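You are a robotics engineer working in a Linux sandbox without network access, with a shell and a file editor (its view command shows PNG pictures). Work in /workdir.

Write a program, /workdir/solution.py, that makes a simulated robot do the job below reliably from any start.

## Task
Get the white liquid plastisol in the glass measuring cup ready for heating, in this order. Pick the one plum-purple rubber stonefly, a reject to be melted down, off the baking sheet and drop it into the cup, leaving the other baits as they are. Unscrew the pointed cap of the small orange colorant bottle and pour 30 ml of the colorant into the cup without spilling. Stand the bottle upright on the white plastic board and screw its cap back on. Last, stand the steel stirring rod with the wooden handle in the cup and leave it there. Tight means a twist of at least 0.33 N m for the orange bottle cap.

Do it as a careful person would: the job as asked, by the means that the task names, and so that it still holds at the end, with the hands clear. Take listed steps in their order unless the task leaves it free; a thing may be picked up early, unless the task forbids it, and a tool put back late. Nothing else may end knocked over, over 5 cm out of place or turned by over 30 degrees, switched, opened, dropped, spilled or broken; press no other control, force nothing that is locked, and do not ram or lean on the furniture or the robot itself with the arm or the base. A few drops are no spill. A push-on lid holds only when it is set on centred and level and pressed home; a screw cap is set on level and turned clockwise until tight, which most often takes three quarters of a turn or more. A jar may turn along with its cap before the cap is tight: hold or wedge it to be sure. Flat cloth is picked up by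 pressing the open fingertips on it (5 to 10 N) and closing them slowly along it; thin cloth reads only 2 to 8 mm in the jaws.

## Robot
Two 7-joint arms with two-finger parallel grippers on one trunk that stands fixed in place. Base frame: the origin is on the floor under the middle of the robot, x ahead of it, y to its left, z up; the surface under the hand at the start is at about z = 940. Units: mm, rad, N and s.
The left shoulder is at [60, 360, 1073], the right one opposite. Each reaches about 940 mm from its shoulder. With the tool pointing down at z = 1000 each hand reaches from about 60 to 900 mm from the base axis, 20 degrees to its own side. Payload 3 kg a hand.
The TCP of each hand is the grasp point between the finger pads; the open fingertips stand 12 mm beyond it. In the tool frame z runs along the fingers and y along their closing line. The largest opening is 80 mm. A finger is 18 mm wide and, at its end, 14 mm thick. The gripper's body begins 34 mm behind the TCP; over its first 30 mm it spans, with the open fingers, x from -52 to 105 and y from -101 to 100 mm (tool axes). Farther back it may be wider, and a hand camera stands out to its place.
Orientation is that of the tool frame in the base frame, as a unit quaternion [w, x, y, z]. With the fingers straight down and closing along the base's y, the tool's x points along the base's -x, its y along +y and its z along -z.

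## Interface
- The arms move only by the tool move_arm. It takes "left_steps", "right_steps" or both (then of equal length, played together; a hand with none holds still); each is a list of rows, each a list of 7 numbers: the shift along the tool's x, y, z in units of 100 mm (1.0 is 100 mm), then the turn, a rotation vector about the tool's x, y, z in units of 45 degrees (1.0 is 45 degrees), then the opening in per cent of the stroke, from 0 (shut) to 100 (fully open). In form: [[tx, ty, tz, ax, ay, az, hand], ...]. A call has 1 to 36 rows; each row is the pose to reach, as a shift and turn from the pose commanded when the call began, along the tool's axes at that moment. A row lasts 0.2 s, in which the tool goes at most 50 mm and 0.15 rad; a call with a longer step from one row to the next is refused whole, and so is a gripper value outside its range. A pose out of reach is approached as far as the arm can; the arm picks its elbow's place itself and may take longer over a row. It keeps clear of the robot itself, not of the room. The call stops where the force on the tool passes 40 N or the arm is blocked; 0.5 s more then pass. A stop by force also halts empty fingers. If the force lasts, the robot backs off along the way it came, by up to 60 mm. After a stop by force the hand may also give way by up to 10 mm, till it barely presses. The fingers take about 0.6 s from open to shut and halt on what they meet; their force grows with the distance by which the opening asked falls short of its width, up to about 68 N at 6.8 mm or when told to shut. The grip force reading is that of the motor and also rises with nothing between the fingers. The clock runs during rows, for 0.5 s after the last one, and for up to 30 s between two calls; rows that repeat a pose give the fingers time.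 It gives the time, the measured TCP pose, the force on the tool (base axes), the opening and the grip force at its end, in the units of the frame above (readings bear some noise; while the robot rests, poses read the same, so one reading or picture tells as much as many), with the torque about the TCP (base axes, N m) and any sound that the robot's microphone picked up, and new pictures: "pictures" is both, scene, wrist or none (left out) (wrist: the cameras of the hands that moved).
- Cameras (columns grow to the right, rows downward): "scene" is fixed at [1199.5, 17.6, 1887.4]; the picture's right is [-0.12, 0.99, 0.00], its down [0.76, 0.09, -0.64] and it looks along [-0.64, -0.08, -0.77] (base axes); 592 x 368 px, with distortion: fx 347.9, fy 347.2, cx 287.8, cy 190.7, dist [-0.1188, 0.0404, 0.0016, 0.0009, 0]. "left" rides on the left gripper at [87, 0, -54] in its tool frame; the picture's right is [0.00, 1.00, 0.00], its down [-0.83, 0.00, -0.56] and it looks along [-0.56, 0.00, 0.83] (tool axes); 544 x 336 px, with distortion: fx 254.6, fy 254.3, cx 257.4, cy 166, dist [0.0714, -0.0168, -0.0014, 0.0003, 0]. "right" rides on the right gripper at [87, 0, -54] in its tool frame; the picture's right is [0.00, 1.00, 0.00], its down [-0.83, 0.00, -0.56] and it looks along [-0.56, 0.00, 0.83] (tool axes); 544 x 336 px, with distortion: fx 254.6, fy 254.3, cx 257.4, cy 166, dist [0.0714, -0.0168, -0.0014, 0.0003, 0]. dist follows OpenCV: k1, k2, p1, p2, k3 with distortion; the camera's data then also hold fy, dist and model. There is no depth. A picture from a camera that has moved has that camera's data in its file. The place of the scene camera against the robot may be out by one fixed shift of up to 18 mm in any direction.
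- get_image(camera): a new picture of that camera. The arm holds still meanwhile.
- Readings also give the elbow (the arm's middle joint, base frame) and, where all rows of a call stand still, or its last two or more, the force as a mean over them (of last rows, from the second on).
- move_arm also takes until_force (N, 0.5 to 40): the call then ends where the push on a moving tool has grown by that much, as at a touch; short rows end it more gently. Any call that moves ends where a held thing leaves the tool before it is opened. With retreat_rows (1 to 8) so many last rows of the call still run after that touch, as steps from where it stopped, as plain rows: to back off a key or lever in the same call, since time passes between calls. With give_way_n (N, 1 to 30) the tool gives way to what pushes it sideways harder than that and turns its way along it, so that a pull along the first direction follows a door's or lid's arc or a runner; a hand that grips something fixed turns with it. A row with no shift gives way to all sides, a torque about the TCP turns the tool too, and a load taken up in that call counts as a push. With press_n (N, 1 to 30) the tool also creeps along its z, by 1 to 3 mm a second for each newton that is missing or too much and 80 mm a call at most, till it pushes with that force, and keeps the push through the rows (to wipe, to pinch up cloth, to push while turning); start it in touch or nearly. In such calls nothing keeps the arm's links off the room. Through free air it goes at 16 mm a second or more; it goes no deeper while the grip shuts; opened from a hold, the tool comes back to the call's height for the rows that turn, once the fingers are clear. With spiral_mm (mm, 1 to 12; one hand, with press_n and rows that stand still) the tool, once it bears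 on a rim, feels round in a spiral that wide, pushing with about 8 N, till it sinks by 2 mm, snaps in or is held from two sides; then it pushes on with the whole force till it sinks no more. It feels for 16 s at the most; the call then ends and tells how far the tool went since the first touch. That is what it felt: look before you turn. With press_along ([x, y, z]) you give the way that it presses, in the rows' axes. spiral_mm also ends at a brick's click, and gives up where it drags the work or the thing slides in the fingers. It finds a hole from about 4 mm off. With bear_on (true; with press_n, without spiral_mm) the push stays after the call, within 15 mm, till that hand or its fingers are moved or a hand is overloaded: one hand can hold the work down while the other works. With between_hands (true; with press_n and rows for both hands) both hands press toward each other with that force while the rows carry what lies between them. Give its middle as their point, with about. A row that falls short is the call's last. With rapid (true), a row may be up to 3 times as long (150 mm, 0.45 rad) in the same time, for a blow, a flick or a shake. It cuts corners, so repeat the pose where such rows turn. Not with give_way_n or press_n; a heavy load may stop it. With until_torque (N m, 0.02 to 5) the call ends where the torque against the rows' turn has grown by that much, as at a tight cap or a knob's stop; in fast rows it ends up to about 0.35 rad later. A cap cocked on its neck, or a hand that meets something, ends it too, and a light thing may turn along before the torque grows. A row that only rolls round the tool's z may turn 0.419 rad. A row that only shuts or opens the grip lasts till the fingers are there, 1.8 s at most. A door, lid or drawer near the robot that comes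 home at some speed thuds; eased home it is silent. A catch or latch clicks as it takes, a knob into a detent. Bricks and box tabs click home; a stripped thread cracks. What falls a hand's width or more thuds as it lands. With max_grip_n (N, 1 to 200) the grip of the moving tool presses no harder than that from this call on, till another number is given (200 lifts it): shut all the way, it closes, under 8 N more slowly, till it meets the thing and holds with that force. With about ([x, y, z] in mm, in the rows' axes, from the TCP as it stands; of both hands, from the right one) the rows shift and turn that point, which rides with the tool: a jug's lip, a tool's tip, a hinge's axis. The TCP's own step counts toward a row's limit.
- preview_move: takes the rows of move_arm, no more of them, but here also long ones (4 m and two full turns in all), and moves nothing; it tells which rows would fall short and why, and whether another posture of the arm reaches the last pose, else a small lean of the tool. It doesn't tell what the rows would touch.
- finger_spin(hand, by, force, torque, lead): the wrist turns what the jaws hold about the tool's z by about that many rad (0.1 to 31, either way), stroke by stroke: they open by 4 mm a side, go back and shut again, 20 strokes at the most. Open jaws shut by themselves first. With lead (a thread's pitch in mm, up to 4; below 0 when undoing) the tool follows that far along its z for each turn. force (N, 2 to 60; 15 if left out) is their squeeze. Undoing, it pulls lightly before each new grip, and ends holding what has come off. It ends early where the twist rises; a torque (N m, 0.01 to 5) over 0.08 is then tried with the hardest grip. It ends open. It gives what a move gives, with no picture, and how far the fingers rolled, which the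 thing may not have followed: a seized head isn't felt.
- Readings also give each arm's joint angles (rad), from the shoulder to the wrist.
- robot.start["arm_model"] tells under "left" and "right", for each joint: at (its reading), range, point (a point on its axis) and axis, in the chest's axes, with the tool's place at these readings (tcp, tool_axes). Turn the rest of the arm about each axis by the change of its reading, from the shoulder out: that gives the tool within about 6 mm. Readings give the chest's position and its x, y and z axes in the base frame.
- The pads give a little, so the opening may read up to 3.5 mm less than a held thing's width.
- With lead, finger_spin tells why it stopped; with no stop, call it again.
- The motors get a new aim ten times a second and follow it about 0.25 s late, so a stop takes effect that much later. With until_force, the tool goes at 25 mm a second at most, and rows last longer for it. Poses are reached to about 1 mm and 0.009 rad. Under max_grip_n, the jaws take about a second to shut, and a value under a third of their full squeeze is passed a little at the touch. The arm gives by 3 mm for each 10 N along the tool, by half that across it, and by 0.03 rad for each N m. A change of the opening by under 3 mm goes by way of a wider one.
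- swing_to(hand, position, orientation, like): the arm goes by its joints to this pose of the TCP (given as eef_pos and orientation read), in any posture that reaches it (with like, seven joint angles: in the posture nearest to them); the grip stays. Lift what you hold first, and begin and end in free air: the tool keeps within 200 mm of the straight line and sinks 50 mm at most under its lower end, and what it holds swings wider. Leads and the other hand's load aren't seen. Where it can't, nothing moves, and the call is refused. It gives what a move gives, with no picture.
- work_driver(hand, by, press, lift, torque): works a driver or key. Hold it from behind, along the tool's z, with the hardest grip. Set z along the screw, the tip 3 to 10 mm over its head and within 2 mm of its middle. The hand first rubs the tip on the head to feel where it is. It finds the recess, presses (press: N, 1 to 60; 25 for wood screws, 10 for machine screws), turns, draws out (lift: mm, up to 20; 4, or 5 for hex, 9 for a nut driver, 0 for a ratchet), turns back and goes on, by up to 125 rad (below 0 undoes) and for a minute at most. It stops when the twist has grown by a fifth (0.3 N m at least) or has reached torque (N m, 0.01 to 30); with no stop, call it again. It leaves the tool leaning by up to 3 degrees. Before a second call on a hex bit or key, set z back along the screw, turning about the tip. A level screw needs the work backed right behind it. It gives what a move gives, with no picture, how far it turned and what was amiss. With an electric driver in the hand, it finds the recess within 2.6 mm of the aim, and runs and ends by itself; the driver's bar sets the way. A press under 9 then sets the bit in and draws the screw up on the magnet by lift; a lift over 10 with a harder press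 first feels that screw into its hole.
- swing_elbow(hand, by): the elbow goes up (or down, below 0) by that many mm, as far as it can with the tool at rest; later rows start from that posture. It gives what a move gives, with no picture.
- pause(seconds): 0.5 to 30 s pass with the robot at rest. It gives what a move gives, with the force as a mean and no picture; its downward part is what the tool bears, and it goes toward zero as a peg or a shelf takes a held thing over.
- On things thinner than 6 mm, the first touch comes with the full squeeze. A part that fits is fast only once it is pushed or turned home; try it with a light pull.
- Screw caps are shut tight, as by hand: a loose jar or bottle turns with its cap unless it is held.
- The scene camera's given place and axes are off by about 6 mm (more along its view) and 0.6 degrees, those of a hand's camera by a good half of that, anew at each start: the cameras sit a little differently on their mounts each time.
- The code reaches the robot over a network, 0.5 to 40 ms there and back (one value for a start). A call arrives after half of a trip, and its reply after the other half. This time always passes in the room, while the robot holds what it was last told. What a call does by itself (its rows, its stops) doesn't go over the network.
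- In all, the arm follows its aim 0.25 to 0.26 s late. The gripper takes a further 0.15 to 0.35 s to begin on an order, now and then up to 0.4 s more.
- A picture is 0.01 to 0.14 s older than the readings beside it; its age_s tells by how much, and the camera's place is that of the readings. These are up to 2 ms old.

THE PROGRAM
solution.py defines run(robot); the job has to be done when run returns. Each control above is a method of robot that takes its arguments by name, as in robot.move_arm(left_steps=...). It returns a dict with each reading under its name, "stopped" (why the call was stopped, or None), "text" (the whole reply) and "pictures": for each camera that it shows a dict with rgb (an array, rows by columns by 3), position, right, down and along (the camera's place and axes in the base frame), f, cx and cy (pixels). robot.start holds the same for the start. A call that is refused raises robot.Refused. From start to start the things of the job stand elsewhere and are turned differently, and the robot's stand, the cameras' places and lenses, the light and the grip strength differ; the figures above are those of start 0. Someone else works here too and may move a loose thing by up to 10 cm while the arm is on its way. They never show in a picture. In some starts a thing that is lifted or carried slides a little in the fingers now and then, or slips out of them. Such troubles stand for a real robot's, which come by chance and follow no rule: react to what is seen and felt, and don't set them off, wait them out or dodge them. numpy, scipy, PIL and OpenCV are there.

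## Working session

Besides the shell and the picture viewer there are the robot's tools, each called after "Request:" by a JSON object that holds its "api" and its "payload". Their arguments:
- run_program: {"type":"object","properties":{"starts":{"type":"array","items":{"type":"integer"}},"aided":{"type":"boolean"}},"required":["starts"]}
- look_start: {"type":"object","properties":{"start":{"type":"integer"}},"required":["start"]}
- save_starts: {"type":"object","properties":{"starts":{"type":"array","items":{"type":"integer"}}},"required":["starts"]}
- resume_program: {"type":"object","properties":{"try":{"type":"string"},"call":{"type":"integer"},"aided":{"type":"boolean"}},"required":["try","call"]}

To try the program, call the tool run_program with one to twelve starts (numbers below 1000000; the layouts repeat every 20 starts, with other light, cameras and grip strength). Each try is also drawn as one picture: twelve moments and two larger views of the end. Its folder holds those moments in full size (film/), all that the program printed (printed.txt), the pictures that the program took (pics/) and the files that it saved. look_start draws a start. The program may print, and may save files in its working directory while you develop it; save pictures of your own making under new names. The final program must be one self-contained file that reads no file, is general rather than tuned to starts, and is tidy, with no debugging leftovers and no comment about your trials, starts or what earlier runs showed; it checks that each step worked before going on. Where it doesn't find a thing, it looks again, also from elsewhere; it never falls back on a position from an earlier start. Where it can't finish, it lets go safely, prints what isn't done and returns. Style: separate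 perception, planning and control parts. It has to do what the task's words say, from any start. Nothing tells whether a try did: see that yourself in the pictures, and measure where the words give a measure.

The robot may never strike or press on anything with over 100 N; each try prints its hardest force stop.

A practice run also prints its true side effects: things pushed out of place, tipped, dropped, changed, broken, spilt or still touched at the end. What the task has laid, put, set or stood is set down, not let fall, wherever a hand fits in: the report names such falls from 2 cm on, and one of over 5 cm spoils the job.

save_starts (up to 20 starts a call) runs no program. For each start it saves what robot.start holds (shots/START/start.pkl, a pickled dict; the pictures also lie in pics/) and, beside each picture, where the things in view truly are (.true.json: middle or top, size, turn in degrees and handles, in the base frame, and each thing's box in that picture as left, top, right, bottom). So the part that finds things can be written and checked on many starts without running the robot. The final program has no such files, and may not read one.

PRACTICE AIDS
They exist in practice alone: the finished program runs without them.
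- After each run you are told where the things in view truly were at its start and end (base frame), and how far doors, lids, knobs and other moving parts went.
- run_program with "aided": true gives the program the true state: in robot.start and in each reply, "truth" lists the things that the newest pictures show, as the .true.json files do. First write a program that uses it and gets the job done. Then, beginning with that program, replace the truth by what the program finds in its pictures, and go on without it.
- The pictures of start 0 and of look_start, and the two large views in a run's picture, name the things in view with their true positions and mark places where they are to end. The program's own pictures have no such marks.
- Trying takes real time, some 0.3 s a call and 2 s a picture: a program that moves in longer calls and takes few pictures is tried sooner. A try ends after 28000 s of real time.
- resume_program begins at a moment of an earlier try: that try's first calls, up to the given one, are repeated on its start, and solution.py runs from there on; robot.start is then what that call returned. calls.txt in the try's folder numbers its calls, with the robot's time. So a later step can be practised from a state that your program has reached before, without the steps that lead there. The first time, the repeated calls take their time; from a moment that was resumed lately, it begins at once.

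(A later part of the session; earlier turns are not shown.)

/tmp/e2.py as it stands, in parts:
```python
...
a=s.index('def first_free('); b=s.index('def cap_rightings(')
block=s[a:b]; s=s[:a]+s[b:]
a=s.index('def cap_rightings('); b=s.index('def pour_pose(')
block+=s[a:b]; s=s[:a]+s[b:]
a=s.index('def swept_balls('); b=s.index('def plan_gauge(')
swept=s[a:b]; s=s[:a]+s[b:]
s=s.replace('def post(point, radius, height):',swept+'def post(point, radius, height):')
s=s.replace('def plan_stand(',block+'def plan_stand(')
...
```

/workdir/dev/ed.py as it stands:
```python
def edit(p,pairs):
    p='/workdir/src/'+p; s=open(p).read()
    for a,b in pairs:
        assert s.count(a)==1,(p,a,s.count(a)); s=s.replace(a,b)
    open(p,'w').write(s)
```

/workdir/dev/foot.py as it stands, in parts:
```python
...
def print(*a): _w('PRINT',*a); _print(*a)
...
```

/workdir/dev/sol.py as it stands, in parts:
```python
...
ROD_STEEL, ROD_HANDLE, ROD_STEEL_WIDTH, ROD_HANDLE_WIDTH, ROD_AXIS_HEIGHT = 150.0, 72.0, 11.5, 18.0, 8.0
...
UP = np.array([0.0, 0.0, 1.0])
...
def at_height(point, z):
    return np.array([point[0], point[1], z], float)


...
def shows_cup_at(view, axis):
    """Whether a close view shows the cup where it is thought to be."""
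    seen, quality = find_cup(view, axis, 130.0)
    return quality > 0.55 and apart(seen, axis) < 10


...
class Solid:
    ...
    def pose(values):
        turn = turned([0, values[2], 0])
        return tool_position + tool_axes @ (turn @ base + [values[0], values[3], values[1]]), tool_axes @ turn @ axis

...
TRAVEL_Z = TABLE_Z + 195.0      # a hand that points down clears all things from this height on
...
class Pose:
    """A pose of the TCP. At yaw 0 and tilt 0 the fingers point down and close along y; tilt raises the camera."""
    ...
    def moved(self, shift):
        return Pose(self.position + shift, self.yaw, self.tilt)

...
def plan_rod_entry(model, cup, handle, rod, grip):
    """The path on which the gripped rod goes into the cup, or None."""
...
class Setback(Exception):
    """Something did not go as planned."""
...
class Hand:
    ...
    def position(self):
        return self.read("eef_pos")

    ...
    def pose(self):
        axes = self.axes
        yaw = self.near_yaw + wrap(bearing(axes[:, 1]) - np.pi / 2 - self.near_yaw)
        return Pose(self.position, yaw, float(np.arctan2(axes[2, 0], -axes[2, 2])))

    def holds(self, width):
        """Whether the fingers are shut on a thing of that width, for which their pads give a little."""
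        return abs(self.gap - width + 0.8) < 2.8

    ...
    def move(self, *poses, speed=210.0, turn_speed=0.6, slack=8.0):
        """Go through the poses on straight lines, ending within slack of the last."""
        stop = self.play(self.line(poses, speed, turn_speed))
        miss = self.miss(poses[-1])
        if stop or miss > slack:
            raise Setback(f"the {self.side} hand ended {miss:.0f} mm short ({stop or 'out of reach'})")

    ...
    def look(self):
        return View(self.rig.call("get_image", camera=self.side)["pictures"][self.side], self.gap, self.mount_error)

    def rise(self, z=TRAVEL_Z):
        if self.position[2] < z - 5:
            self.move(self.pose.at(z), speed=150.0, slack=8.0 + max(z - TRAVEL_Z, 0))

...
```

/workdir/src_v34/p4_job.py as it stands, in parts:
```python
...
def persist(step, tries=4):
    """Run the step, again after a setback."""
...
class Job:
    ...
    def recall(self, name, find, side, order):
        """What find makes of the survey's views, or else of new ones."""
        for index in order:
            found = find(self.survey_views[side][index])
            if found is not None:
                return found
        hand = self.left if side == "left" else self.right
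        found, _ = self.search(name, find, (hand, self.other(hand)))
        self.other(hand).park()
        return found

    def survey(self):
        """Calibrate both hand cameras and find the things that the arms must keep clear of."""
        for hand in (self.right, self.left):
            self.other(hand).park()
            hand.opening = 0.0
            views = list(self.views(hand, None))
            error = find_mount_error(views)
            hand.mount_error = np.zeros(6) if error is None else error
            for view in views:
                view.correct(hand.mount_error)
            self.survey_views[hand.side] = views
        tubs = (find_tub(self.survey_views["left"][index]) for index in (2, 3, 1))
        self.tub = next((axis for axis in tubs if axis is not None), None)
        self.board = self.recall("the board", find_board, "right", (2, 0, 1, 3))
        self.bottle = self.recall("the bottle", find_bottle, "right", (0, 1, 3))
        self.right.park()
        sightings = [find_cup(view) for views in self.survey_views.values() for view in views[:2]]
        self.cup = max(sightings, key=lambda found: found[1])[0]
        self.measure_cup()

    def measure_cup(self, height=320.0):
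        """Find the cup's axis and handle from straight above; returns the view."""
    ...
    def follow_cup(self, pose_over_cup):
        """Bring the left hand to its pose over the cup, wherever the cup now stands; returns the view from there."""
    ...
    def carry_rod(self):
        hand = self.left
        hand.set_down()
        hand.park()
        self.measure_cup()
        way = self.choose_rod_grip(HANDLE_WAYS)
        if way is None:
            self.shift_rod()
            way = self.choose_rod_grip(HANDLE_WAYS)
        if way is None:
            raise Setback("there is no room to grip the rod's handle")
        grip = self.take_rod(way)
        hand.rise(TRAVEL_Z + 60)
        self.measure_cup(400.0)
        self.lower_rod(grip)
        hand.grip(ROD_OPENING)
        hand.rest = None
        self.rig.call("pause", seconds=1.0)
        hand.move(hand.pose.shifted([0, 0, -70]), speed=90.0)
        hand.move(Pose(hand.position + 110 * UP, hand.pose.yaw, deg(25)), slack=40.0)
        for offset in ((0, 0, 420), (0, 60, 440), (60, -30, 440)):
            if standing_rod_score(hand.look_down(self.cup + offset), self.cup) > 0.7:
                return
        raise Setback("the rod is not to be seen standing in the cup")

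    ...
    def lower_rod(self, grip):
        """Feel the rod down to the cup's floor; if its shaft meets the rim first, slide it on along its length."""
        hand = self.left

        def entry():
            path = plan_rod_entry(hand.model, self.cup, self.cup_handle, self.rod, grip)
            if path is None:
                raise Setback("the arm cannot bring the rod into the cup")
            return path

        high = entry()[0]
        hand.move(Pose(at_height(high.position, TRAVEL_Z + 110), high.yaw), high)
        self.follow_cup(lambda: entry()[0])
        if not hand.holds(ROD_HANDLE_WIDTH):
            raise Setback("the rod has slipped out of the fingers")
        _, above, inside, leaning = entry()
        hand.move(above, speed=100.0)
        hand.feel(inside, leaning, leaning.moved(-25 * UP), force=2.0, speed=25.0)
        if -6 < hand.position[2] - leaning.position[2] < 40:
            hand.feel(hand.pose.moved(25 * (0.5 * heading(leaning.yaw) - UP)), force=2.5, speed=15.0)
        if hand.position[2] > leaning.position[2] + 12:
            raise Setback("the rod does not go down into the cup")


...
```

```bash
cd /workdir; cat src/p1_see.py
```

```text
# ======================================== Perception ========================================

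class View:
    """A picture of a hand camera with its geometry and its colour measures."""

    def __init__(self, picture, finger_gap, mount_error):
        u, _, v = np.linalg.svd(np.column_stack([picture["right"], picture["down"], picture["along"]]))
        self.given_place = np.array(picture["position"], float), u @ v
        self.correct(mount_error)
        self.matrix = np.array([[picture["f"], 0, picture["cx"]], [0, picture["fy"], picture["cy"]], [0, 0, 1.0]])
        self.distortion = np.array(picture["dist"], float)
        rgb = cv2.GaussianBlur(np.asarray(picture["rgb"], np.float32), (0, 0), 0.6)
        self.rgb = rgb / self._colour_cast(rgb)
        self.fingers = self._finger_mask(finger_gap)
        red, green, blue = np.moveaxis(self.rgb, 2, 0)
        top = self.rgb.max(axis=2)
        self.light = np.log(self.rgb.mean(axis=2) + 8)
        self.white = np.log(self.rgb.min(axis=2) + 8)
        self.saturation = (top - self.rgb.min(axis=2)) / (top + 6)
        self.redness = (red - green) / (red + 6)
        self.blueness = (blue - green) / (top + 6)
        self.yellowness = (2 * green - red - blue) / (top + 6)

    def correct(self, mount_error):
        """Allow for the shift and turn of the camera on its mount, both in the camera's axes."""
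        origin, axes = self.given_place
        self.origin, self.axes = origin + axes @ mount_error[:3], axes @ turned(mount_error[3:])

    @staticmethod
    def _colour_cast(rgb):
        top, low = rgb.max(axis=2), rgb.min(axis=2)
        grey = rgb[(low > 0.72 * top) & (top > 40) & (top < 245)]
        if len(grey) < 2000:
            return np.ones(3, np.float32)
        return np.median(grey / grey.mean(axis=1, keepdims=True), axis=0)

    def _finger_mask(self, gap):
        mask = np.zeros(self.rgb.shape[:2], np.uint8)
        for side in (-1, 1):
            sections = [[(x, side * (gap / 2 + y), z) for x in (-13, 13) for y in span]
                        for z, span in ((14, (-4, 19)), (-12, (-4, 21)), (-30, (0, 30)), (-45, (4, 32)))]
            for near, far in zip(sections, sections[1:]):
                corners = self._pixels((np.array(near + far) - CAMERA_IN_TOOL) @ CAMERA_AXES_IN_TOOL)
                cv2.fillConvexPoly(mask, cv2.convexHull(corners.astype(np.int32)), 1)
        return mask.astype(bool)

    def _pixels(self, local):
        depth = np.maximum(local[..., 2], 1e-3)
        x, y = local[..., 0] / depth, local[..., 1] / depth
        k1, k2, p1, p2 = self.distortion[:4]
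        r2 = np.minimum(x * x + y * y, 2.5)
        gain = 1 + k1 * r2 + k2 * r2 * r2
        xd = x * gain + 2 * p1 * x * y + p2 * (r2 + 2 * x * x)
        yd = y * gain + 2 * p2 * x * y + p1 * (r2 + 2 * y * y)
        pixels = np.stack([xd, yd], axis=-1) * np.diag(self.matrix)[:2] + self.matrix[:2, 2]
        return np.where((x * x + y * y < 6)[..., None], pixels, -1000.0)

    def project(self, points):
        return self._pixels((np.asarray(points, float) - self.origin) @ self.axes)

    def rays(self, pixels):
        flat = cv2.undistortPoints(np.asarray(pixels, float).reshape(-1, 1, 2), self.matrix, self.distortion)
        rays = np.c_[flat.reshape(-1, 2), np.ones(len(flat))] @ self.axes.T
        return rays / np.linalg.norm(rays, axis=1, keepdims=True)

    def on_level(self, pixels, z):
        rays = self.rays(pixels)
        return self.origin + rays * ((z - self.origin[2]) / np.minimum(rays[:, 2:], -1e-3))

    def sample(self, measure, points):
        """The measure at a 2-D array of points in space; NaN where they are not seen."""
        pixels = self.project(points).astype(np.float32)
        image = np.where(self.fingers, np.nan, measure).astype(np.float32)
        return cv2.remap(image, pixels[..., 0], pixels[..., 1], cv2.INTER_LINEAR,
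                         borderMode=cv2.BORDER_CONSTANT, borderValue=np.nan)

    def middle(self, z):
        """The point on the level z that the camera looks at."""
        return self.on_level([self.matrix[:2, 2]], z)[0]

    def middle_of(self, mask, z):
        """The point on the level z that lies behind the middle of the mask."""
        return self.on_level([np.argwhere(mask).mean(axis=0)[::-1]], z)[0]


def find_mount_error(views):
    """How a camera sits on its mount, from features that several of its views share; None if they are too few."""
    sift, features = cv2.SIFT_create(contrastThreshold=0.008, enable_precise_upscale=True), []
    for view in views:
        grey = np.clip(view.rgb.mean(axis=2), 0, 255).astype(np.uint8)
        features.append(sift.detectAndCompute(grey, (~view.fingers).astype(np.uint8)))
    pairs = []
    for (a, (points_a, looks_a)), (b, (points_b, looks_b)) in combinations(zip(views, features), 2):
        matches = [best for best, second in cv2.BFMatcher().knnMatch(looks_a, looks_b, k=2)
                   if best.distance < 0.8 * second.distance]
        if matches:
            pairs.append((a, np.array([points_a[m.queryIdx].pt for m in matches]),
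                          b, np.array([points_b[m.trainIdx].pt for m in matches])))

    def meet(error):
        """For each match: by how much its rays miss each other (about pixels), their meeting's height, their angle."""
        for view in views:
            view.correct(error)
        found = []
        for a, pixels_a, b, pixels_b in pairs:
            ray_a, ray_b, base = a.rays(pixels_a), b.rays(pixels_b), b.origin - a.origin
            normal = np.cross(ray_a, ray_b)
            sine = np.linalg.norm(normal, axis=1) + 1e-9
            distance = np.sum(np.cross(base, ray_b) * normal, axis=1) / sine ** 2
            found.append([normal @ base / sine / np.maximum(distance, 150) * a.matrix[0, 0],
                          a.origin[2] + distance * ray_a[:, 2] - TABLE_Z, sine])
        return np.concatenate(found, axis=1)

    error = np.zeros(6)
    wood = np.concatenate([a.saturation[tuple(pixels.astype(int).T[::-1])] > 0.3 for a, pixels, _, _ in pairs])
    for miss_limit, height_limit, softness in ((20.0, 0.0, 3.0), (4.0, 8.0, 1.0), (2.0, 5.0, 0.6), (1.5, 4.0, 0.4)):
        miss, height, sine = meet(error)
        kept = (np.abs(miss) < miss_limit) & (np.abs(height) < 1000) & (sine > 0.08)
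        levels = np.arange(-50.0, 50.0)
        table = levels[np.exp(-((height[kept & wood] - levels[:, None]) / 4) ** 2).sum(axis=1).argmax()]
        on_table = kept & wood & (np.abs(height - table) < height_limit)

        def residuals(values):
            miss, height, sine = meet(values)
            return np.r_[miss[kept], 0.6 * (height * sine)[on_table], 0.3 * values / ([4.0] * 3 + [0.007] * 3)]

        error = least_squares(residuals, error, loss="cauchy", f_scale=softness, x_scale=[1] * 3 + [0.003] * 3).x
    meet(error)
    return error if kept.sum() >= 40 and on_table.sum() >= 10 else None


def level_grid(centre, reach, step, yaw=0.0):
    """A square of points round centre; the second index runs along yaw."""
    ticks = np.arange(-round(reach / step), round(reach / step) + 1) * step
    return centre + ticks[None, :, None] * heading(yaw) + ticks[:, None, None] * heading(yaw + np.pi / 2)


def evidence(contrast, full):
    """A contrast as a number from 0 (none, or not seen) to 1 (full)."""
    return np.clip(np.nan_to_num(contrast) / full, 0, 1)


def ring_score(view, measure, centre, reach, step, radii, contrast):
    """For each point of the grid, the mean over the circle of contrast(measure at each of radii)."""
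    margin, size = int(max(radii) / step) + 2, 2 * round(reach / step) + 1
    plan = view.sample(measure, level_grid(centre, (size // 2 + margin) * step, step))
    angles = np.linspace(0, 2 * np.pi, 60, endpoint=False)
    total = np.zeros((size, size))
    for angle in angles:
        corners = [np.round(margin + radius / step * heading(angle)).astype(int) for radius in radii]
        total += contrast(*[plan[j:j + size, i:i + size] for i, j, _ in corners])
    return total / len(angles)


def best_on_grid(score, centre, reach):
    """Coarse-to-fine search for the greatest score(centre, reach, step): (point, its score)."""
    for step in (2.0, 0.5):
        scores = ndimage.gaussian_filter(score(centre, reach, step), 1.0 / step)
        index = np.unravel_index(scores.argmax(), scores.shape)
        centre, reach = level_grid(centre, reach, step)[index], 5.0
    return centre, float(scores[index])


def find_cup(view, near=None, reach=400.0):
    """The cup's axis by its dark rim and its pale liquid: (point on the table, score up to 2)."""
    def score(centre, half, step):
        rim = ring_score(view, view.light, at_height(centre, TABLE_Z + CUP_HEIGHT), half, step,
                         CUP_RIM_RADIUS + np.array([-6, 0, 5]),
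                         lambda inner, ring, outer: evidence(np.minimum(inner, outer) - ring, 0.4))
        liquid = ring_score(view, view.white, at_height(centre, TABLE_Z + LIQUID_HEIGHT), half, step,
                            LIQUID_RADIUS + np.array([-6, 6]), lambda inner, outer: evidence(inner - outer, 0.5))
        return rim + liquid

    return best_on_grid(score, at_height(view.middle(TABLE_Z) if near is None else near, TABLE_Z), reach)


def clear_cup(view, *where):
    """The cup's axis if the view shows it clearly, else None."""
    axis, quality = find_cup(view, *where)
    return axis if quality > 0.9 else None


def shows_cup_at(view, axis):
    """Whether a close view shows the cup where it is thought to be."""
    seen, quality = find_cup(view, axis, 130.0)
    return quality > 0.55 and apart(seen, axis) < 10


def find_cup_handle(view, axis):
    """The bearing of the cup's handle, which lies opposite the spout, in a view from above."""
    rim = at_height(axis, TABLE_Z + CUP_HEIGHT)
    angles = deg(np.arange(0, 360, 2.0))

    def light(offsets, radii, drop=0.0):
        around = angles[:, None] + offsets
        return view.sample(view.light, rim + np.stack(
            [radii * np.cos(around), radii * np.sin(around), np.full(around.shape, -drop)], axis=-1))

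    def dark_line(offsets, radii, width):
        sides = np.minimum(light(offsets, radii - width), light(offsets, radii + width))
        return evidence(sides - light(offsets, radii), 0.3).mean(axis=1)

    lip = deg(np.arange(-14, 15, 2.0))
    lip_radii = 64.5 - 7.5 * (np.abs(lip) / deg(14)) ** 1.4
    spout = np.max([dark_line(lip + np.pi, lip_radii + shift, 2.0) for shift in (-1, 0, 1)], axis=0)
    spout -= dark_line(lip + np.pi, np.full(len(lip), CUP_RIM_RADIUS), 5.5)
    radii = np.arange(60.0, 92.0, 2.0)
    strips = np.array([light(offset / radii, radii, 10.0) for offset in np.arange(-6.0, 6.1, 1.5)])
    handle = evidence(np.abs(np.diff(strips, axis=0)), 0.2).mean(axis=(0, 2))
    return float(angles[ndimage.gaussian_filter1d(spout + handle, 1.5, mode="wrap").argmax()])


def find_level(view, cup):
    """The height of the liquid's near edge at many places along the cup's wall, in a view from the side."""
    heights = np.arange(20, 65, 0.1)
    sides = np.array([heading(bearing(view.origin - cup) + angle) for angle in deg(np.arange(-50, 51, 2))])
    radii = LIQUID_RADIUS + CUP_TAPER * (heights - LIQUID_HEIGHT)
    green = view.sample(view.rgb[..., 1], cup + heights[:, None] * UP + radii[:, None] * sides[:, None])
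    slope = np.clip(np.nan_to_num(ndimage.gaussian_filter1d(green, 6, axis=1, order=1)), 0, None)
    near_edge = np.abs(heights - heights[slope.mean(axis=0).argmax()]) < 2.5
    return heights[(slope * near_edge).argmax(axis=1)]


def added_volume(before, after):
    """The ml between two levels, or None.

    A scale mark on the liquid's edge seems to lift it, so the lowest rise that many places share counts.
    """
    rises = np.sort(after - before)
    shared = rises[5:-5][(rises[10:] - rises[:-10] < 0.45) & (rises[5:-5] > 2.5)]
    return float(rises[np.abs(rises - shared[0] - 0.1) < 0.55].mean() * ML_PER_MM) if len(shared) else None


def find_tub(view):
    """The axis of the bait tub by the white ring of its lid, or None."""
    def score(centre, half, step):
        return ring_score(view, view.white, centre, half, step, (40, 52, 63),
                          lambda inner, ring, outer: evidence(ring - np.maximum(inner, outer), 0.3))

    axis, quality = best_on_grid(score, view.middle(TABLE_Z + TUB_HEIGHT), 300.0)
    return at_height(axis, TABLE_Z) if quality > 0.45 else None


@dataclass
class Lying:
    """A thing that lies flat: a point of it and the direction in which it points."""
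    point: np.ndarray
    yaw: float


def find_board(view):
    """The middle and the long direction of the white board, or None if too little of it is in view."""
    step = 2.0
    grid = level_grid(view.middle(TABLE_Z + BOARD_HEIGHT), 450.0, step)
    white = view.sample(view.white, grid)
    bright = (white > np.nanpercentile(white, 96) - 0.35) & (view.sample(view.saturation, grid) < 0.2)
    labels, count = ndimage.label(ndimage.binary_opening(bright, iterations=3))
    for label in range(1, count + 1):
        points = grid[labels == label][:, :2].astype(np.float32)
        centre, sides, angle = cv2.minAreaRect(points)
        if abs(min(sides) - BOARD_WIDTH) < 20 and 260 < max(sides) < 420 and len(points) * step ** 2 > 50000:
            return Lying(at_height(points.mean(axis=0), TABLE_Z + BOARD_HEIGHT),
                         deg(angle + (90 if sides[1] > sides[0] else 0)))
    return None


def plum_pixels(view):
    return (view.redness > 0.3) & (view.blueness > 0.03) & (view.rgb[..., 0] > 1.15 * view.rgb[..., 2])


def shows_fly_in_fingers(view):
    """Whether there is a plum patch between the pads, at the foot of the picture."""
    column, row = view.matrix[:2, 2].astype(int)
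    return plum_pixels(view)[row + 60:, column - 30:column + 30].sum() > 120


def find_fly(view, cup):
    """The thick part and the direction of the plum stonefly, or None. The cup's red print is left out."""
    plum = plum_pixels(view) & ~view.fingers
    outline = view.project([cup + 62 * heading(a) + z * UP for a in np.arange(0, 6.3, 0.3) for z in (0, CUP_HEIGHT)])
    outline = outline[outline[:, 0] > -1000]
    if len(outline) > 2:
        plum &= cv2.fillConvexPoly(np.zeros(plum.shape, np.uint8), cv2.convexHull(outline.astype(np.int32)), 1) == 0
    labels, count = ndimage.label(ndimage.binary_dilation(plum, iterations=2))
    best, most = None, 0.0
    for label in range(1, count + 1):
        pixels = np.argwhere(plum & (labels == label))[:, ::-1]
        if len(pixels) < 10:
            continue
        points = view.on_level(pixels, TABLE_Z + FLY_HEIGHT)
        centre = points.mean(axis=0)
        spreads, directions = np.linalg.eigh(np.cov(points[:, :2].T))
        area = len(pixels) * (np.linalg.norm(centre - view.origin) / view.matrix[0, 0]) ** 2
        strength = area * view.blueness[pixels[:, 1], pixels[:, 0]].mean()
        if 3.5 < np.sqrt(spreads[1]) < 18 and 40 < area < 600 and strength > most:
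            best, most = Lying(centre, bearing(directions[:, 1])), strength
    return best


def find_clutter(view, fly):
    """Points of other small things that lie round the fly."""
    grid = level_grid(fly.point, 60.0, 1.0, fly.yaw)
    light = view.sample(view.light, grid)
    seen = np.isfinite(light)
    light = np.where(seen, light, np.nanmedian(light))
    odd = np.abs(light - ndimage.median_filter(light, 21)) > 0.25
    odd = ndimage.binary_opening(odd & ndimage.binary_erosion(seen, iterations=4))
    odd[60 - 11:60 + 12, 60 - 30:60 + 31] = False
    return grid[odd][::4]


def find_free_table(view):
    """A function that tells for points how far the bare wood of the table reaches round them."""
    step, centre = 4.0, view.middle(TABLE_Z)
    grid = level_grid(centre, 400.0, step)
    redness = view.sample(view.redness, grid)
    wood = (view.sample(view.saturation, grid) > 0.22) & (redness > 0.07) & (redness < 0.42)
    reach = ndimage.distance_transform_edt(np.pad(ndimage.binary_closing(wood), 1))[1:-1, 1:-1] * step
    return lambda points: ndimage.map_coordinates(reach, [(points[..., k] - grid[0, 0, k]) / step for k in (1, 0)], order=1)


def find_rod(view):
    """The rod by its yellowish handle and its grey steel: their joint and the steel's direction, or None."""
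    greyness, yellowness = -np.where(view.saturation < 0.62, view.saturation, 0.0), handle_colour(view)

    def search(centre, half, step, yaws):
        def bar(image, width, full, start, end):
            """How well a bright bar of that width runs from start to end (mm ahead of each point)."""
            core = ndimage.uniform_filter1d(np.nan_to_num(image, nan=-1.0), 2 * round(width / 4 / step) + 1, axis=0)
            sides = np.fmax(*[np.roll(image, side * round((width / 2 + 5) / step), axis=0) for side in (-1, 1)])
            along = ndimage.uniform_filter1d(evidence(core - sides, full), round((end - start) / step), axis=1)
            return np.roll(along, -round((start + end) / 2 / step), axis=1)

        best, margin = (None, -np.inf), round(ROD_STEEL / step)
        for yaw in yaws:
            grid = level_grid(centre, half + ROD_STEEL, step, yaw)
            steel = bar(view.sample(greyness, grid), 11, 0.25, 0, ROD_STEEL)
            handle = bar(view.sample(yellowness, grid + 4 * UP), 18, 0.08, -ROD_HANDLE, 0)
            score, grid = (array[margin:-margin, margin:-margin] for array in (np.sqrt(np.abs(steel * handle)), grid))
            index = np.unravel_index(ndimage.gaussian_filter(score, 1.0).argmax(), score.shape)
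            if score[index] > best[1]:
                best = Lying(grid[index], float(yaw)), float(score[index])
        return best

    rod, _ = search(view.middle(TABLE_Z + ROD_AXIS_HEIGHT), 300.0, 3.0, deg(np.arange(-180, 180, 5)))
    rod, quality = search(rod.point, 12.0, 1.0, rod.yaw + deg(np.arange(-4, 4.1, 0.5)))
    return rod if quality > 0.62 else None


def handle_colour(view):
    """Yellowness where the colour could be that of the rod's wooden handle, else 0."""
    return np.where((view.redness > -0.12) & (view.saturation > 0.08) & (view.saturation < 0.62), view.yellowness, 0.0)


def standing_rod_score(view, cup):
    """How well a view from above shows the rod's handle leaning out over the cup's rim, up to 1."""
    yellowness, best = handle_colour(view), 0.0
    lengths = np.linspace(ROD_STEEL + 6, ROD_STEEL + ROD_HANDLE - 6, 20)
    for side, lean, shift in product(deg(np.arange(0, 360, 3)), deg([30, 35, 40]), (-16, -8, 0, 8, 16)):
        across, axis = heading(side + np.pi / 2), np.sin(lean) * heading(side) + np.cos(lean) * UP
        rest = cup + (CUP_RIM_RADIUS - 6) * heading(side) + shift * across + CUP_HEIGHT * UP
        line = rest + (lengths - (CUP_HEIGHT - CUP_FLOOR) / np.cos(lean))[:, None] * axis
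        left, core, right = view.sample(yellowness, line + np.array([-16, 0, 16])[:, None, None] * across)
        best = max(best, evidence(core - np.fmax(left, right), 0.08).mean())
    return float(best)


class Solid:
    """A solid of revolution, given by (radius, height) corners, that can be fitted to its outline in a picture."""
    STEP, MARGIN = 0.25, 30.0

    def __init__(self, corners):
        self.corners = np.array(corners, float)
        self.low, self.high = self.corners[0, 1], self.corners[-1, 1]
        mirrored = np.vstack([self.corners, self.corners[::-1] * [-1, 1]]).astype(np.float32)
        radii = np.arange(0, self.corners[:, 0].max() + self.MARGIN, self.STEP)
        heights = np.arange(self.low - self.MARGIN, self.high + self.MARGIN, self.STEP)
        self.distances = np.array([[-cv2.pointPolygonTest(mirrored, (r, h), True) for h in heights] for r in radii])

    def miss(self, origin, rays, base, axis):
        """How far each ray passes outside the solid (below 0: how deep inside)."""
        start = origin - base
        rise = rays @ axis
        nearest = (rise * (start @ axis) - rays @ start) / np.maximum(1 - rise ** 2, 0.02)
        along = nearest[:, None] + np.linspace(-14, 14, 57) / np.sqrt(np.maximum(1 - rise ** 2, 0.02))[:, None]
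        points = start + along[..., None] * rays[:, None]
        heights = points @ axis
        radii = np.linalg.norm(points - heights[..., None] * axis, axis=2)
        cells = [radii / self.STEP, (heights - self.low + self.MARGIN) / self.STEP]
        return ndimage.map_coordinates(self.distances, cells, order=1, mode="nearest").min(axis=1)

    def silhouette(self, view, base, axis, zoom):
        """The mask of the solid in the view, enlarged by zoom."""
        across = np.linalg.svd(axis[None])[2][1:]
        circle = np.array([heading(a)[:2] for a in np.linspace(0, 2 * np.pi, 48)]) @ across
        rings = view.project(base + self.corners[:, 1, None, None] * axis + self.corners[:, 0, None, None] * circle)
        mask = np.zeros(zoom * np.array(view.light.shape), np.uint8)
        for pair in zip(rings, rings[1:]):
            points = np.vstack(pair)
            points = points[points[:, 0] > -1000]
            if len(points) > 2:
                cv2.fillConvexPoly(mask, cv2.convexHull(np.round(zoom * points).astype(np.int32)), 1)
        return mask

    def outline(self, view, base, axis):
        """Pixels of the outline that the solid has in the view, and their outward normals."""
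        contours = cv2.findContours(self.silhouette(view, base, axis, 2), cv2.RETR_EXTERNAL, cv2.CHAIN_APPROX_NONE)[0]
        if not contours:
            return np.zeros((0, 2)), np.zeros((0, 2))
        pixels = ndimage.gaussian_filter1d(max(contours, key=len)[:, 0] / 2.0, 3, axis=0, mode="wrap")
        normals = (np.roll(pixels, -2, axis=0) - np.roll(pixels, 2, axis=0)) @ [[0, 1], [-1, 0]]
        inside = ((pixels > 3) & (pixels < np.array(view.light.shape[::-1]) - 4)).all(axis=1)
        return pixels[inside][::4], (normals / (np.linalg.norm(normals, axis=1, keepdims=True) + 1e-9))[inside][::4]

    def fit(self, view, pose, spread, searches):
        """Fit the values of pose(values) -> (base, axis), expected within about spread of 0.

        Returns the values and the share of the outline that agrees with the picture.
        """
        values, share = np.zeros(len(spread)), 0.0
        for search in searches:
            pixels, normals = self.outline(view, *pose(values))
            rays = edge_rays(view, pixels, normals, search)
            if len(rays) < 15:
                return values, 0.0
            scale = view.matrix[0, 0] / np.linalg.norm(pose(values)[0] + self.high * 0.8 * pose(values)[1] - view.origin)
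            fit = least_squares(lambda v: np.r_[scale * self.miss(view.origin, rays, *pose(v)), 0.5 * v / spread],
                                values, loss="cauchy", f_scale=search / 6, x_scale=spread, max_nfev=15)
            values, share = fit.x, np.sum(np.abs(fit.fun[:len(rays)]) < 1.2) / len(pixels)
        return values, share


def bottle_colour(view):
    """How much each pixel looks like the bottle's orange or its label's green, from 0 to 1."""
    orange = evidence(view.redness - 0.3, 0.22) * evidence(view.saturation - 0.45, 0.2)
    green = evidence(0.08 - view.redness, 0.15) * evidence(view.saturation - 0.3, 0.2)
    return np.maximum(orange, green)


def edge_rays(view, pixels, normals, search):
    """Rays through the places, within search pixels along the normals, where the bottle's colour ends."""
    offsets = np.arange(-search - 2, search + 2.01, 0.25)
    lines = (pixels[:, None] + offsets[:, None] * normals[:, None]).astype(np.float32)
    if not len(lines):
        return np.zeros((0, 3))

    def slope(image):
        values = cv2.remap(image.astype(np.float32), lines[..., 0], lines[..., 1], cv2.INTER_LINEAR,
                           borderMode=cv2.BORDER_REPLICATE)
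        return ndimage.gaussian_filter1d(values, 3, axis=1, order=1)

    fall = -slope(bottle_colour(view))
    near_fall = np.abs(offsets - offsets[fall.argmax(axis=1), None]) <= 1.5
    edges = lines[np.arange(len(lines)), (np.linalg.norm(slope(view.rgb), axis=2) * near_fall).argmax(axis=1)]
    edges = edges[fall.max(axis=1) > 0.03]
    return view.rays(edges) if len(edges) else np.zeros((0, 3))


CLOSED_BOTTLE = Solid(BODY_OUTLINE + [(MOUTH_RADIUS, 118)] + CAP_OUTLINE)
OPEN_BOTTLE = Solid(BODY_OUTLINE + NECK_OUTLINE)
LOOSE_CAP = Solid(np.array(CAP_OUTLINE) - [0, CAP_OUTLINE[0][1]])


def find_bottle(view, near=None, reach=350.0):
    """The base of the capped bottle where it stands upright, at the height of near or on the table; or None."""
    colour = bottle_colour(view)

    def score(centre, half, step):
        slices = []
        for z, radius in ((8, 20), (25, 20), (100, 18), (108, 12), (125, 11), (140, 3), (152, 2)):
            plan = np.nan_to_num(view.sample(colour, level_grid(centre + z * UP, half, step)), nan=0.4)
            slices.append(ndimage.uniform_filter(plan, max(1, round(1.7 * radius / step))))
        return np.mean(slices, axis=0)

    guess, quality = best_on_grid(score, view.middle(TABLE_Z) if near is None else near, reach)
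    shift, share = CLOSED_BOTTLE.fit(view, lambda v: (guess + [*v, 0], UP), [10.0, 10.0], (6, 3))
    return guess + [*shift, 0] if quality > 0.65 and share > 0.3 else None


def find_in_fingers(view, tool_position, tool_axes, base, axis):
    """The pose (base, axis, share) of the held bottle in the tool's axes, near the given one.

    Between the pads it can slide along them and turn about their closing line.
    """
    def pose(values):
        turn = turned([0, values[2], 0])
        return tool_position + tool_axes @ (turn @ base + [values[0], values[3], values[1]]), tool_axes @ turn @ axis

    found, share = max((OPEN_BOTTLE.fit(view, pose, [8.0, 8.0, 0.1, 3.0], searches)
                        for searches in ((14, 6, 3, 3), (30, 14, 6, 3))), key=lambda fit: fit[1])
    found_base, found_axis = pose(found)
    return (found_base - tool_position) @ tool_axes, found_axis @ tool_axes, share


def find_standing_bottle(view, near):
    """The base of the open bottle where it stands upright close before the camera, or None."""
    shift, share = max((OPEN_BOTTLE.fit(view, lambda v: (near + v, UP), [6.0, 6.0, 3.0], searches)
                        for searches in ((12, 6, 3), (36, 18, 6, 3))), key=lambda fit: fit[1])
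    return near + shift if share > 0.35 else None


@dataclass
class Cap:
    """The loose cap: the point of the surface under its skirt, and the direction of its tip if it lies on its side."""
    point: np.ndarray
    side: float | None

    def base_and_axis(self):
        if self.side is None:
            return self.point, UP
        axis = np.cos(CAP_SLOPE) * heading(self.side) - np.sin(CAP_SLOPE) * UP
        return self.point + (CAP_RADIUS + 1) * UP - 5 * axis, axis


def find_cap(view):
    """The loose cap, by the pose in which it would best cover an orange patch on the board or the table; or None."""
    best, most = None, 0.65
    for orange in ((view.redness > 0.25) & (view.saturation > 0.42), (view.redness > 0.38) & (view.saturation > 0.55)):
        labels, _ = ndimage.label(ndimage.binary_closing(orange) & ~view.fingers)
        for label in np.flatnonzero(np.bincount(labels.ravel())[1:] > 60) + 1:
            patch = labels == label
            on_board = np.median(view.saturation[ndimage.binary_dilation(patch, iterations=8) & ~patch]) < 0.25
            z = TABLE_Z + on_board * BOARD_HEIGHT
            middle = view.middle_of(patch, z + 10)
            if not 200 < patch.sum() * ((middle - view.origin) @ view.axes[:, 2] / view.matrix[0, 0]) ** 2 < 1200:
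                continue
            for side in (None, *deg(np.arange(0, 360, 8))):
                cap = Cap(at_height(middle, z), side)
                for _ in range(3):
                    cover = LOOSE_CAP.silhouette(view, *cap.base_and_axis(), 1) > 0
                    cap.point = cap.point + middle - view.middle_of(cover, z + 10)
                overlap = (cover & patch).sum() / (cover | patch).sum()
                if overlap > most:
                    best, most = cap, overlap
    return best
```

```bash
cd /workdir; python3 - <<'E'
from PIL import Image
import glob
fs=['runs/037_start219/pics/%d_left.png'%n for n in (282,287,289,292)]
import os
print(sorted(os.listdir('runs/037_start219/pics'))[::2][:20])
ims=[Image.open(f) for f in fs]
W,H=ims[0].size
o=Image.new('RGB',(2*W,2*H))
for i,m in enumerate(ims): o.paste(m,((i%2)*W,(i//2)*H))
o.save('/tmp/a.png')
E
```

```text
['243_left.json', '245_left.json', '247_left.json', '249_left.json', '269_left.json', '282_left.json', '287_left.json', '289_left.json', '292_left.json', '295_left.json', '297_left.json', '299_left.json', '303_left.json', '305_left.json', '307_left.json', '320_left.json', '322_left.json', '324_left.json', '326_left.json', '337_left.json']
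```

View /tmp/a.png

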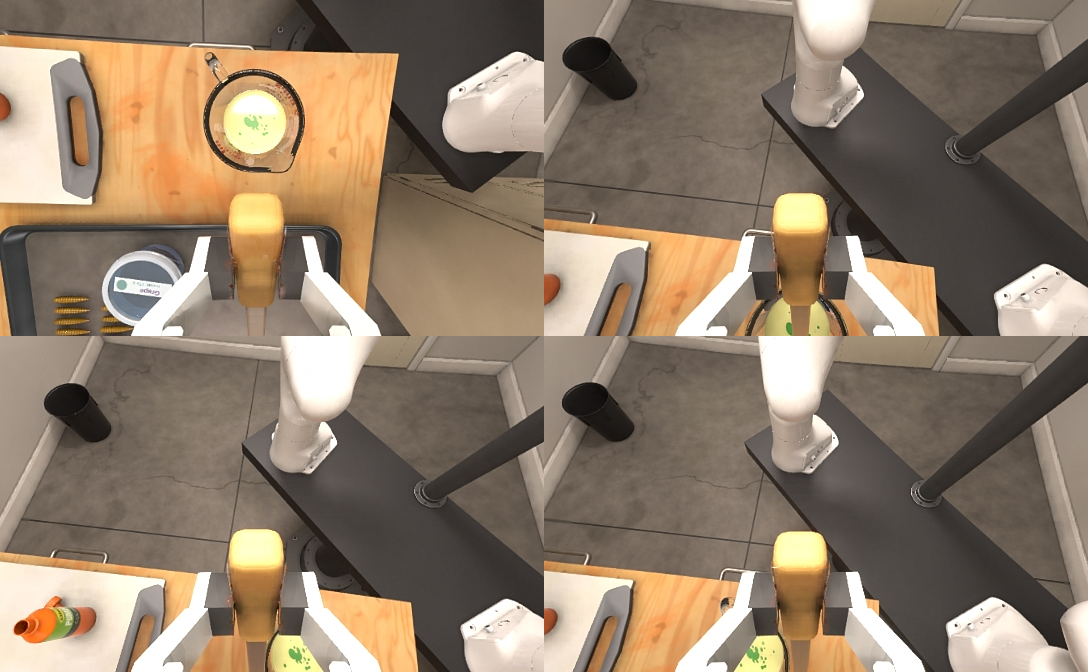

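```bash
cd /workdir; python3 - <<'E'
import sys; sys.path.insert(0,'dev')
from ed import edit
edit('p4_job.py',[
('''        hand.rise(TRAVEL_Z + 60)
        self.measure_cup(400.0)
        self.lower_rod(grip)
''','''        persist(lambda: self.lower_rod(grip), 2)
'''),
('''        hand = self.left

        def entry():
            path = plan_rod_entry(hand.model, self.cup, self.cup_handle, self.rod, grip)
            if path is None:
                raise Setback("the arm cannot bring the rod into the cup")
            return path

        high = entry()[0]
        hand.move(Pose(at_height(high.position, TRAVEL_Z + 110), high.yaw), high)
        self.follow_cup(lambda: entry()[0])
        if not hand.holds(ROD_HANDLE_WIDTH):
            raise Setback("the rod has slipped out of the fingers")
        _, above, inside, leaning = entry()
        hand.move(above, speed=100.0)
''','''        hand = self.left
        hand.rise(TRAVEL_Z + 60)
        self.measure_cup(400.0)
        path = plan_rod_entry(hand.model, self.cup, self.cup_handle, self.rod, grip)
        if path is None:
            raise Setback("the arm cannot bring the rod into the cup")
        high, above, inside, leaning = path
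        hand.move(Pose(at_height(high.position, TRAVEL_Z + 110), high.yaw), high)
        if not hand.holds(ROD_HANDLE_WIDTH):
            raise Setback("the rod has slipped out of the fingers")
        hand.look()
        hand.move(above, speed=100.0)
        shows_cup_at(hand.look(), self.cup)
'''),
('''        if hand.position[2] > leaning.position[2] + 12:
            raise Setback("the rod does not go down into the cup")
''','''        if hand.position[2] > leaning.position[2] + 12 or not shows_cup_at(hand.look(), self.cup):
            hand.move(hand.pose.moved(15 * UP), above, high, speed=80.0)
            raise Setback("the rod has not gone down into the cup")
'''),
('''            self.cup = max(sightings, key=lambda found: found[1])[0]
        raise Setback("the cup is not under the hand")''','''            axis, quality = max(sightings, key=lambda found: found[1])
            if quality < 0.55:
                break
            self.cup = axis
        raise Setback("the cup is not under the hand")'''),
])
E
python3 dev/build.py dev/foot.py; grep -h "find_cup \[" runs/03[34]*/log.txt | awk '{print $NF}' | tr -d ']' | sort -n | head -30 | tr '\n' ' '
```

```text
0.48 0.49 0.49 0.49 0.5 0.5 0.5 0.5 0.5 0.51 0.52 0.53 0.55 0.56 0.61 0.71 0.72 0.73 0.73 0.73 0.74 0.85 0.89 0.9 0.91 0.93 0.95 0.97 0.97 0.98 
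```

Request:
{"api": "resume_program", "payload": {"try": "034_start219", "call": 203, "aided": true}}

```text
start 219: the program ran to its end; ended at 1101 s after 309 calls; force stops 0; side effects: none; picture: runs/038_start219/film.png
truly, at the start (base frame, mm): plum stonefly middle [704.0, 218.0, 947.0], turned 37.0 degrees; measuring cup middle [418.0, 5.0, 998.0], turned 82.0 degrees; orange colorant bottle middle [558.0, -97.0, 1003.0], turned -94.0 degrees; white board top [742.0, -262.0, 950.0], turned -45.0 degrees; stirring rod middle [440.0, 170.0, 948.0], turned 128.0 degrees; orange bottle cap middle [558.0, -97.0, 1080.0], turned -94.0 degrees; tub lid middle [703.0, 90.0, 999.0], turned -45.0 degrees
truly, at the end (base frame, mm): measuring cup middle [418.0, 5.0, 998.0], turned 82.0 degrees; orange colorant bottle middle [677.0, -241.0, 1014.0], turned -74.0 degrees; white board top [742.0, -262.0, 950.0], turned -45.0 degrees; stirring rod middle [547.0, -73.0, 948.0], turned 52.0 degrees
truly, parts that move: hook drawer slides from 0 (shut) to 300 (open) mm: 0 at the start, 0 to 0 on the way, 0 at the end; tool drawer slides from 0 (shut) to 300 (open) mm: 0 at the start, 0 to 0 on the way, 0 at the end
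Trying again: the rod has not gone down into the cup.
Trying again: the rod has not gone down into the cup.
Trying again: the rod has not gone down into the cup.
Trying again: the rod has not gone down into the cup.
Trying again: the rod has not gone down into the cup.
Trying again: the rod has not gone down into the cup.
Trying again: the rod has not gone down into the cup.
Trying again: the rod has not gone down into the cup.
Trying again: the rod has not gone down into the cup.
Trying again: the rod has not gone down into the cup.
Trying again: the rod has not gone down into the cup.
Trying again: the rod has not gone down into the cup.
Trying again: the rod has not gone down into the cup.
Not done: standing the rod in the cup. Reason: the rod has not gone down into the cup.
```

```bash
cd /workdir; head -60 runs/038_start219/log.txt | cut -c1-200; ls runs/038_start219/pics | grep png | head -14 | tr '\n' ' '
```

```text
[169 0s 3] === step stand_rod
[171 483s 8]   pic left gap 80.0 cup [418   5 998] y82 t0 | bottle [ 677 -241 1014] y-74 t0 | board [ 742 -262  950] y-45 t0 | rod [468 -37 948] y70 t0 | cap [ 694 -279  959] y53 t108
[171 483s 8]   find_cup [array([420.07,  26.68, 940.  ]), 1.7]
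[171 483s 8]   find_cup_handle 4.57
[173 485s 12]   pic left gap 80.0 cup [418   5 998] y82 t0 | bottle [ 677 -241 1014] y-74 t0 | board [ 742 -262  950] y-45 t0 | rod [468 -37 948] y70 t0 | cap [ 694 -279  959] y53 t108
[173 485s 14]   find_rod Lying(point=array([452.6 , -70.92, 948.  ]), yaw=1.1955505376161157)
[173 485s 15]   clearest_rod_grip None
[175 490s 21]   pic left gap 80.0 cup [418   5 998] y82 t0 | bottle [ 677 -241 1014] y-74 t0 | board [ 742 -262  950] y-45 t0 | rod [468 -37 948] y70 t0 | cap [ 694 -279  959] y53 t108
[177 491s 25]   pic left gap 80.0 cup [418   5 998] y82 t0 | bottle [ 677 -241 1014] y-74 t0 | board [ 742 -262  950] y-45 t0 | rod [468 -37 948] y70 t0 | cap [ 694 -279  959] y53 t108
[177 491s 28]   find_rod Lying(point=array([453.09, -71.02, 948.  ]), yaw=1.2042771838760873)
[177 491s 28]   clearest_rod_grip [-45, 3.14, 0.38]
[177 491s 29]   plan_rod_place Lying(point=array([ 533.09, -111.02,  948.  ]), yaw=np.float64(1.0471975511965976))
[183 508s 64]   feel left False [ 437.  -114.3  955.3] to end [ 0.04 -1.27  0.3 ] F [ 0.4 -0.1 -0.3]
[184 510s 68]   grip left (0.0, 8.0) 17.7
[185 511s 71]   grip left (0.0,) 17.1
[189 521s 94]   ! move_arm ["stopped in row 20 (left hand): the force on the tool changed by as much as was asked; the commanded pose now lies on the row's line, as far along as t"]
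[189 521s 94]   feel left True [ 508.6 -149.2  955. ] to end [-1.99  0.79  5.8 ] F [ 0.3 -0.9  0.6]
[191 523s 98]   grip left (0.0, 4.0) 17.6
[192 524s 101]   grip left (23.6,) 24.1
[193 525s 103]   grip left (37.1,) 36.9
[196 529s 110]   pic left gap 36.9 cup [418   5 998] y82 t0 | bottle [ 677 -241 1014] y-74 t0 | board [ 742 -262  950] y-45 t0 | rod [551 -77 948] y60 t0 | cap [ 694 -279  959] y53 t108
[196 529s 113]   find_rod Lying(point=array([ 530.67, -109.21,  948.  ]), yaw=1.0471975511965976)
[196 529s 113]   clearest_rod_grip [-42, 0.0, -0.14]
[203 548s 146]   feel left False [ 509.6 -145.1  955.3] to end [-0.07  0.49  0.3 ] F [ 0.  -0.3 -0.1]
[204 550s 152]   grip left (0.0, 8.0) 17.4
[205 552s 156]   grip left (0.0,) 17.1
[208 556s 166]   pic left gap 16.9 cup [418   5 998] y82 t0 | bottle [ 677 -241 1014] y-74 t0 | board [ 742 -262  950] y-45 t0 | rod [ 495  110 1195] y47 t39 l[-76.2  -0.2  27.9]
[208 556s 166]   find_cup [array([420.07,  26.18, 940.  ]), 1.79]
[208 556s 166]   find_cup_handle 4.57
[210 559s 174]   pic left gap 16.9 cup [418   5 998] y82 t0 | bottle [ 677 -241 1014] y-74 t0 | board [ 742 -262  950] y-45 t0 | rod [ 388  -18 1200] y52 t70 l[-76.3  -0.   27.4]
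[212 561s 179]   pic left gap 16.9 cup [418   5 998] y82 t0 | bottle [ 677 -241 1014] y-74 t0 | board [ 742 -262  950] y-45 t0 | rod [ 398   -3 1172] y53 t80 l[-76.6  -0.6  27.6]
[212 561s 179]   find_cup [array([ 315.07, -103.82,  940.  ]), 0.61]
[213 567s 201]   ! move_arm ["stopped in row 28 (left hand): the force on the tool changed by as much as was asked; the commanded pose now lies on the row's line, as far along as t"]
[213 567s 201]   feel left True [ 382.8  -20.4 1135.9] to end [ 3.24  5.72 33.28] F [-0.4 -1.1  0.2]
[214 569s 208]   ! move_arm ["stopped in row 5 (left hand): the force on the tool changed by as much as was asked; the commanded pose now lies on the row's line, as far along as th"]
[214 569s 208]   feel left True [ 385.8  -16.9 1127.9] to end [-4.67 -6.37 17.  ] F [0.6 0.3 0.8]
[215 569s 209]   pic left gap 17.1 cup [418   5 998] y82 t0 | bottle [ 677 -241 1014] y-74 t0 | board [ 742 -262  950] y-45 t0 | rod [ 401    2 1050] y52 t67 l[-76.9  -0.3  27.4] | cap [ 694 -279  959
[215 569s 210]   find_cup [array([317.07, -66.82, 940.  ]), 0.4]
[216 572s 230] PRINT Trying again: the rod has not gone down into the cup.
[218 574s 236]   pic left gap 17.0 cup [418   5 998] y82 t0 | bottle [ 677 -241 1014] y-74 t0 | board [ 742 -262  950] y-45 t0 | rod [ 498  110 1198] y47 t39 l[-76.8  -0.7  27.7]
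[218 574s 237]   find_cup [array([420.07,  26.68, 940.  ]), 1.8]
[218 574s 237]   find_cup_handle 4.57
[220 577s 252]   pic left gap 17.0 cup [418   5 998] y82 t0 | bottle [ 677 -241 1014] y-74 t0 | board [ 742 -262  950] y-45 t0 | rod [ 384  -20 1196] y53 t74 l[-75.4   0.6  33.4]
[222 579s 259]   pic left gap 17.0 cup [418   5 998] y82 t0 | bottle [ 677 -241 1014] y-74 t0 | board [ 742 -262  950] y-45 t0 | rod [ 394   -7 1172] y53 t83 l[-75.2   0.5  33.9]
[222 579s 259]   find_cup [array([319.07, -99.82, 940.  ]), 0.59]
[223 584s 290]   ! move_arm ["stopped in row 25 (left hand): the force on the tool changed by as much as was asked; the commanded pose now lies on the row's line, as far along as t"]
[223 584s 290]   feel left True [ 385.   -15.9 1143.5] to end [ 5.41  9.75 40.88] F [ 1.7  0.  -0.3]
[224 586s 295]   ! move_arm ["stopped in row 2 (left hand): the force on the tool changed by as much as was asked; the commanded pose now lies on the row's line, as far along as th"]
[224 586s 295]   feel left True [ 386.1  -15.8 1143.2] to end [-6.56 -9.78 24.7 ] F [0.2 0.4 2.2]
[225 588s 316] PRINT Trying again: the rod has not gone down into the cup.
[228 596s 351]   ! move_arm ["stopped in row 13 (left hand): the force on the tool changed by as much as was asked; the commanded pose now lies on the row's line, as far along as t"]
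[228 596s 351]   feel left True [ 508.9 -145.2  983.6] to end [-0.7 -0.1 34.3] F [ 0.5  0.4 -0.7]
[230 598s 358]   grip left (0.0, 4.0) 18.0
[231 600s 364]   grip left (24.0,) 23.9
[232 601s 365]   grip left (37.2,) 36.8
[237 610s 382]   pic left gap 36.8 cup [418   5 998] y82 t0 | bottle [ 677 -241 1014] y-74 t0 | board [ 742 -262  950] y-45 t0 | rod [549 -77 948] y60 t0 | cap [ 694 -279  959] y53 t108
[237 610s 382]   find_cup [array([420.07,  26.68, 940.  ]), 1.65]
[237 610s 382]   find_cup_handle 4.57
[239 613s 388]   pic left gap 36.8 cup [418   5 998] y82 t0 | bottle [ 677 -241 1014] y-74 t0 | board [ 742 -262  950] y-45 t0 | rod [549 -77 948] y60 t0 | cap [ 694 -279  959] y53 t108
[239 613s 392]   find_rod Lying(point=array([ 526.84, -107.97,  948.  ]), yaw=1.0035643198967394)
243_left.png 245_left.png 247_left.png 249_left.png 269_left.png 282_left.png 284_left.png 286_left.png 290_left.png 293_left.png 295_left.png 297_left.png 313_left.png 315_left.png 
```

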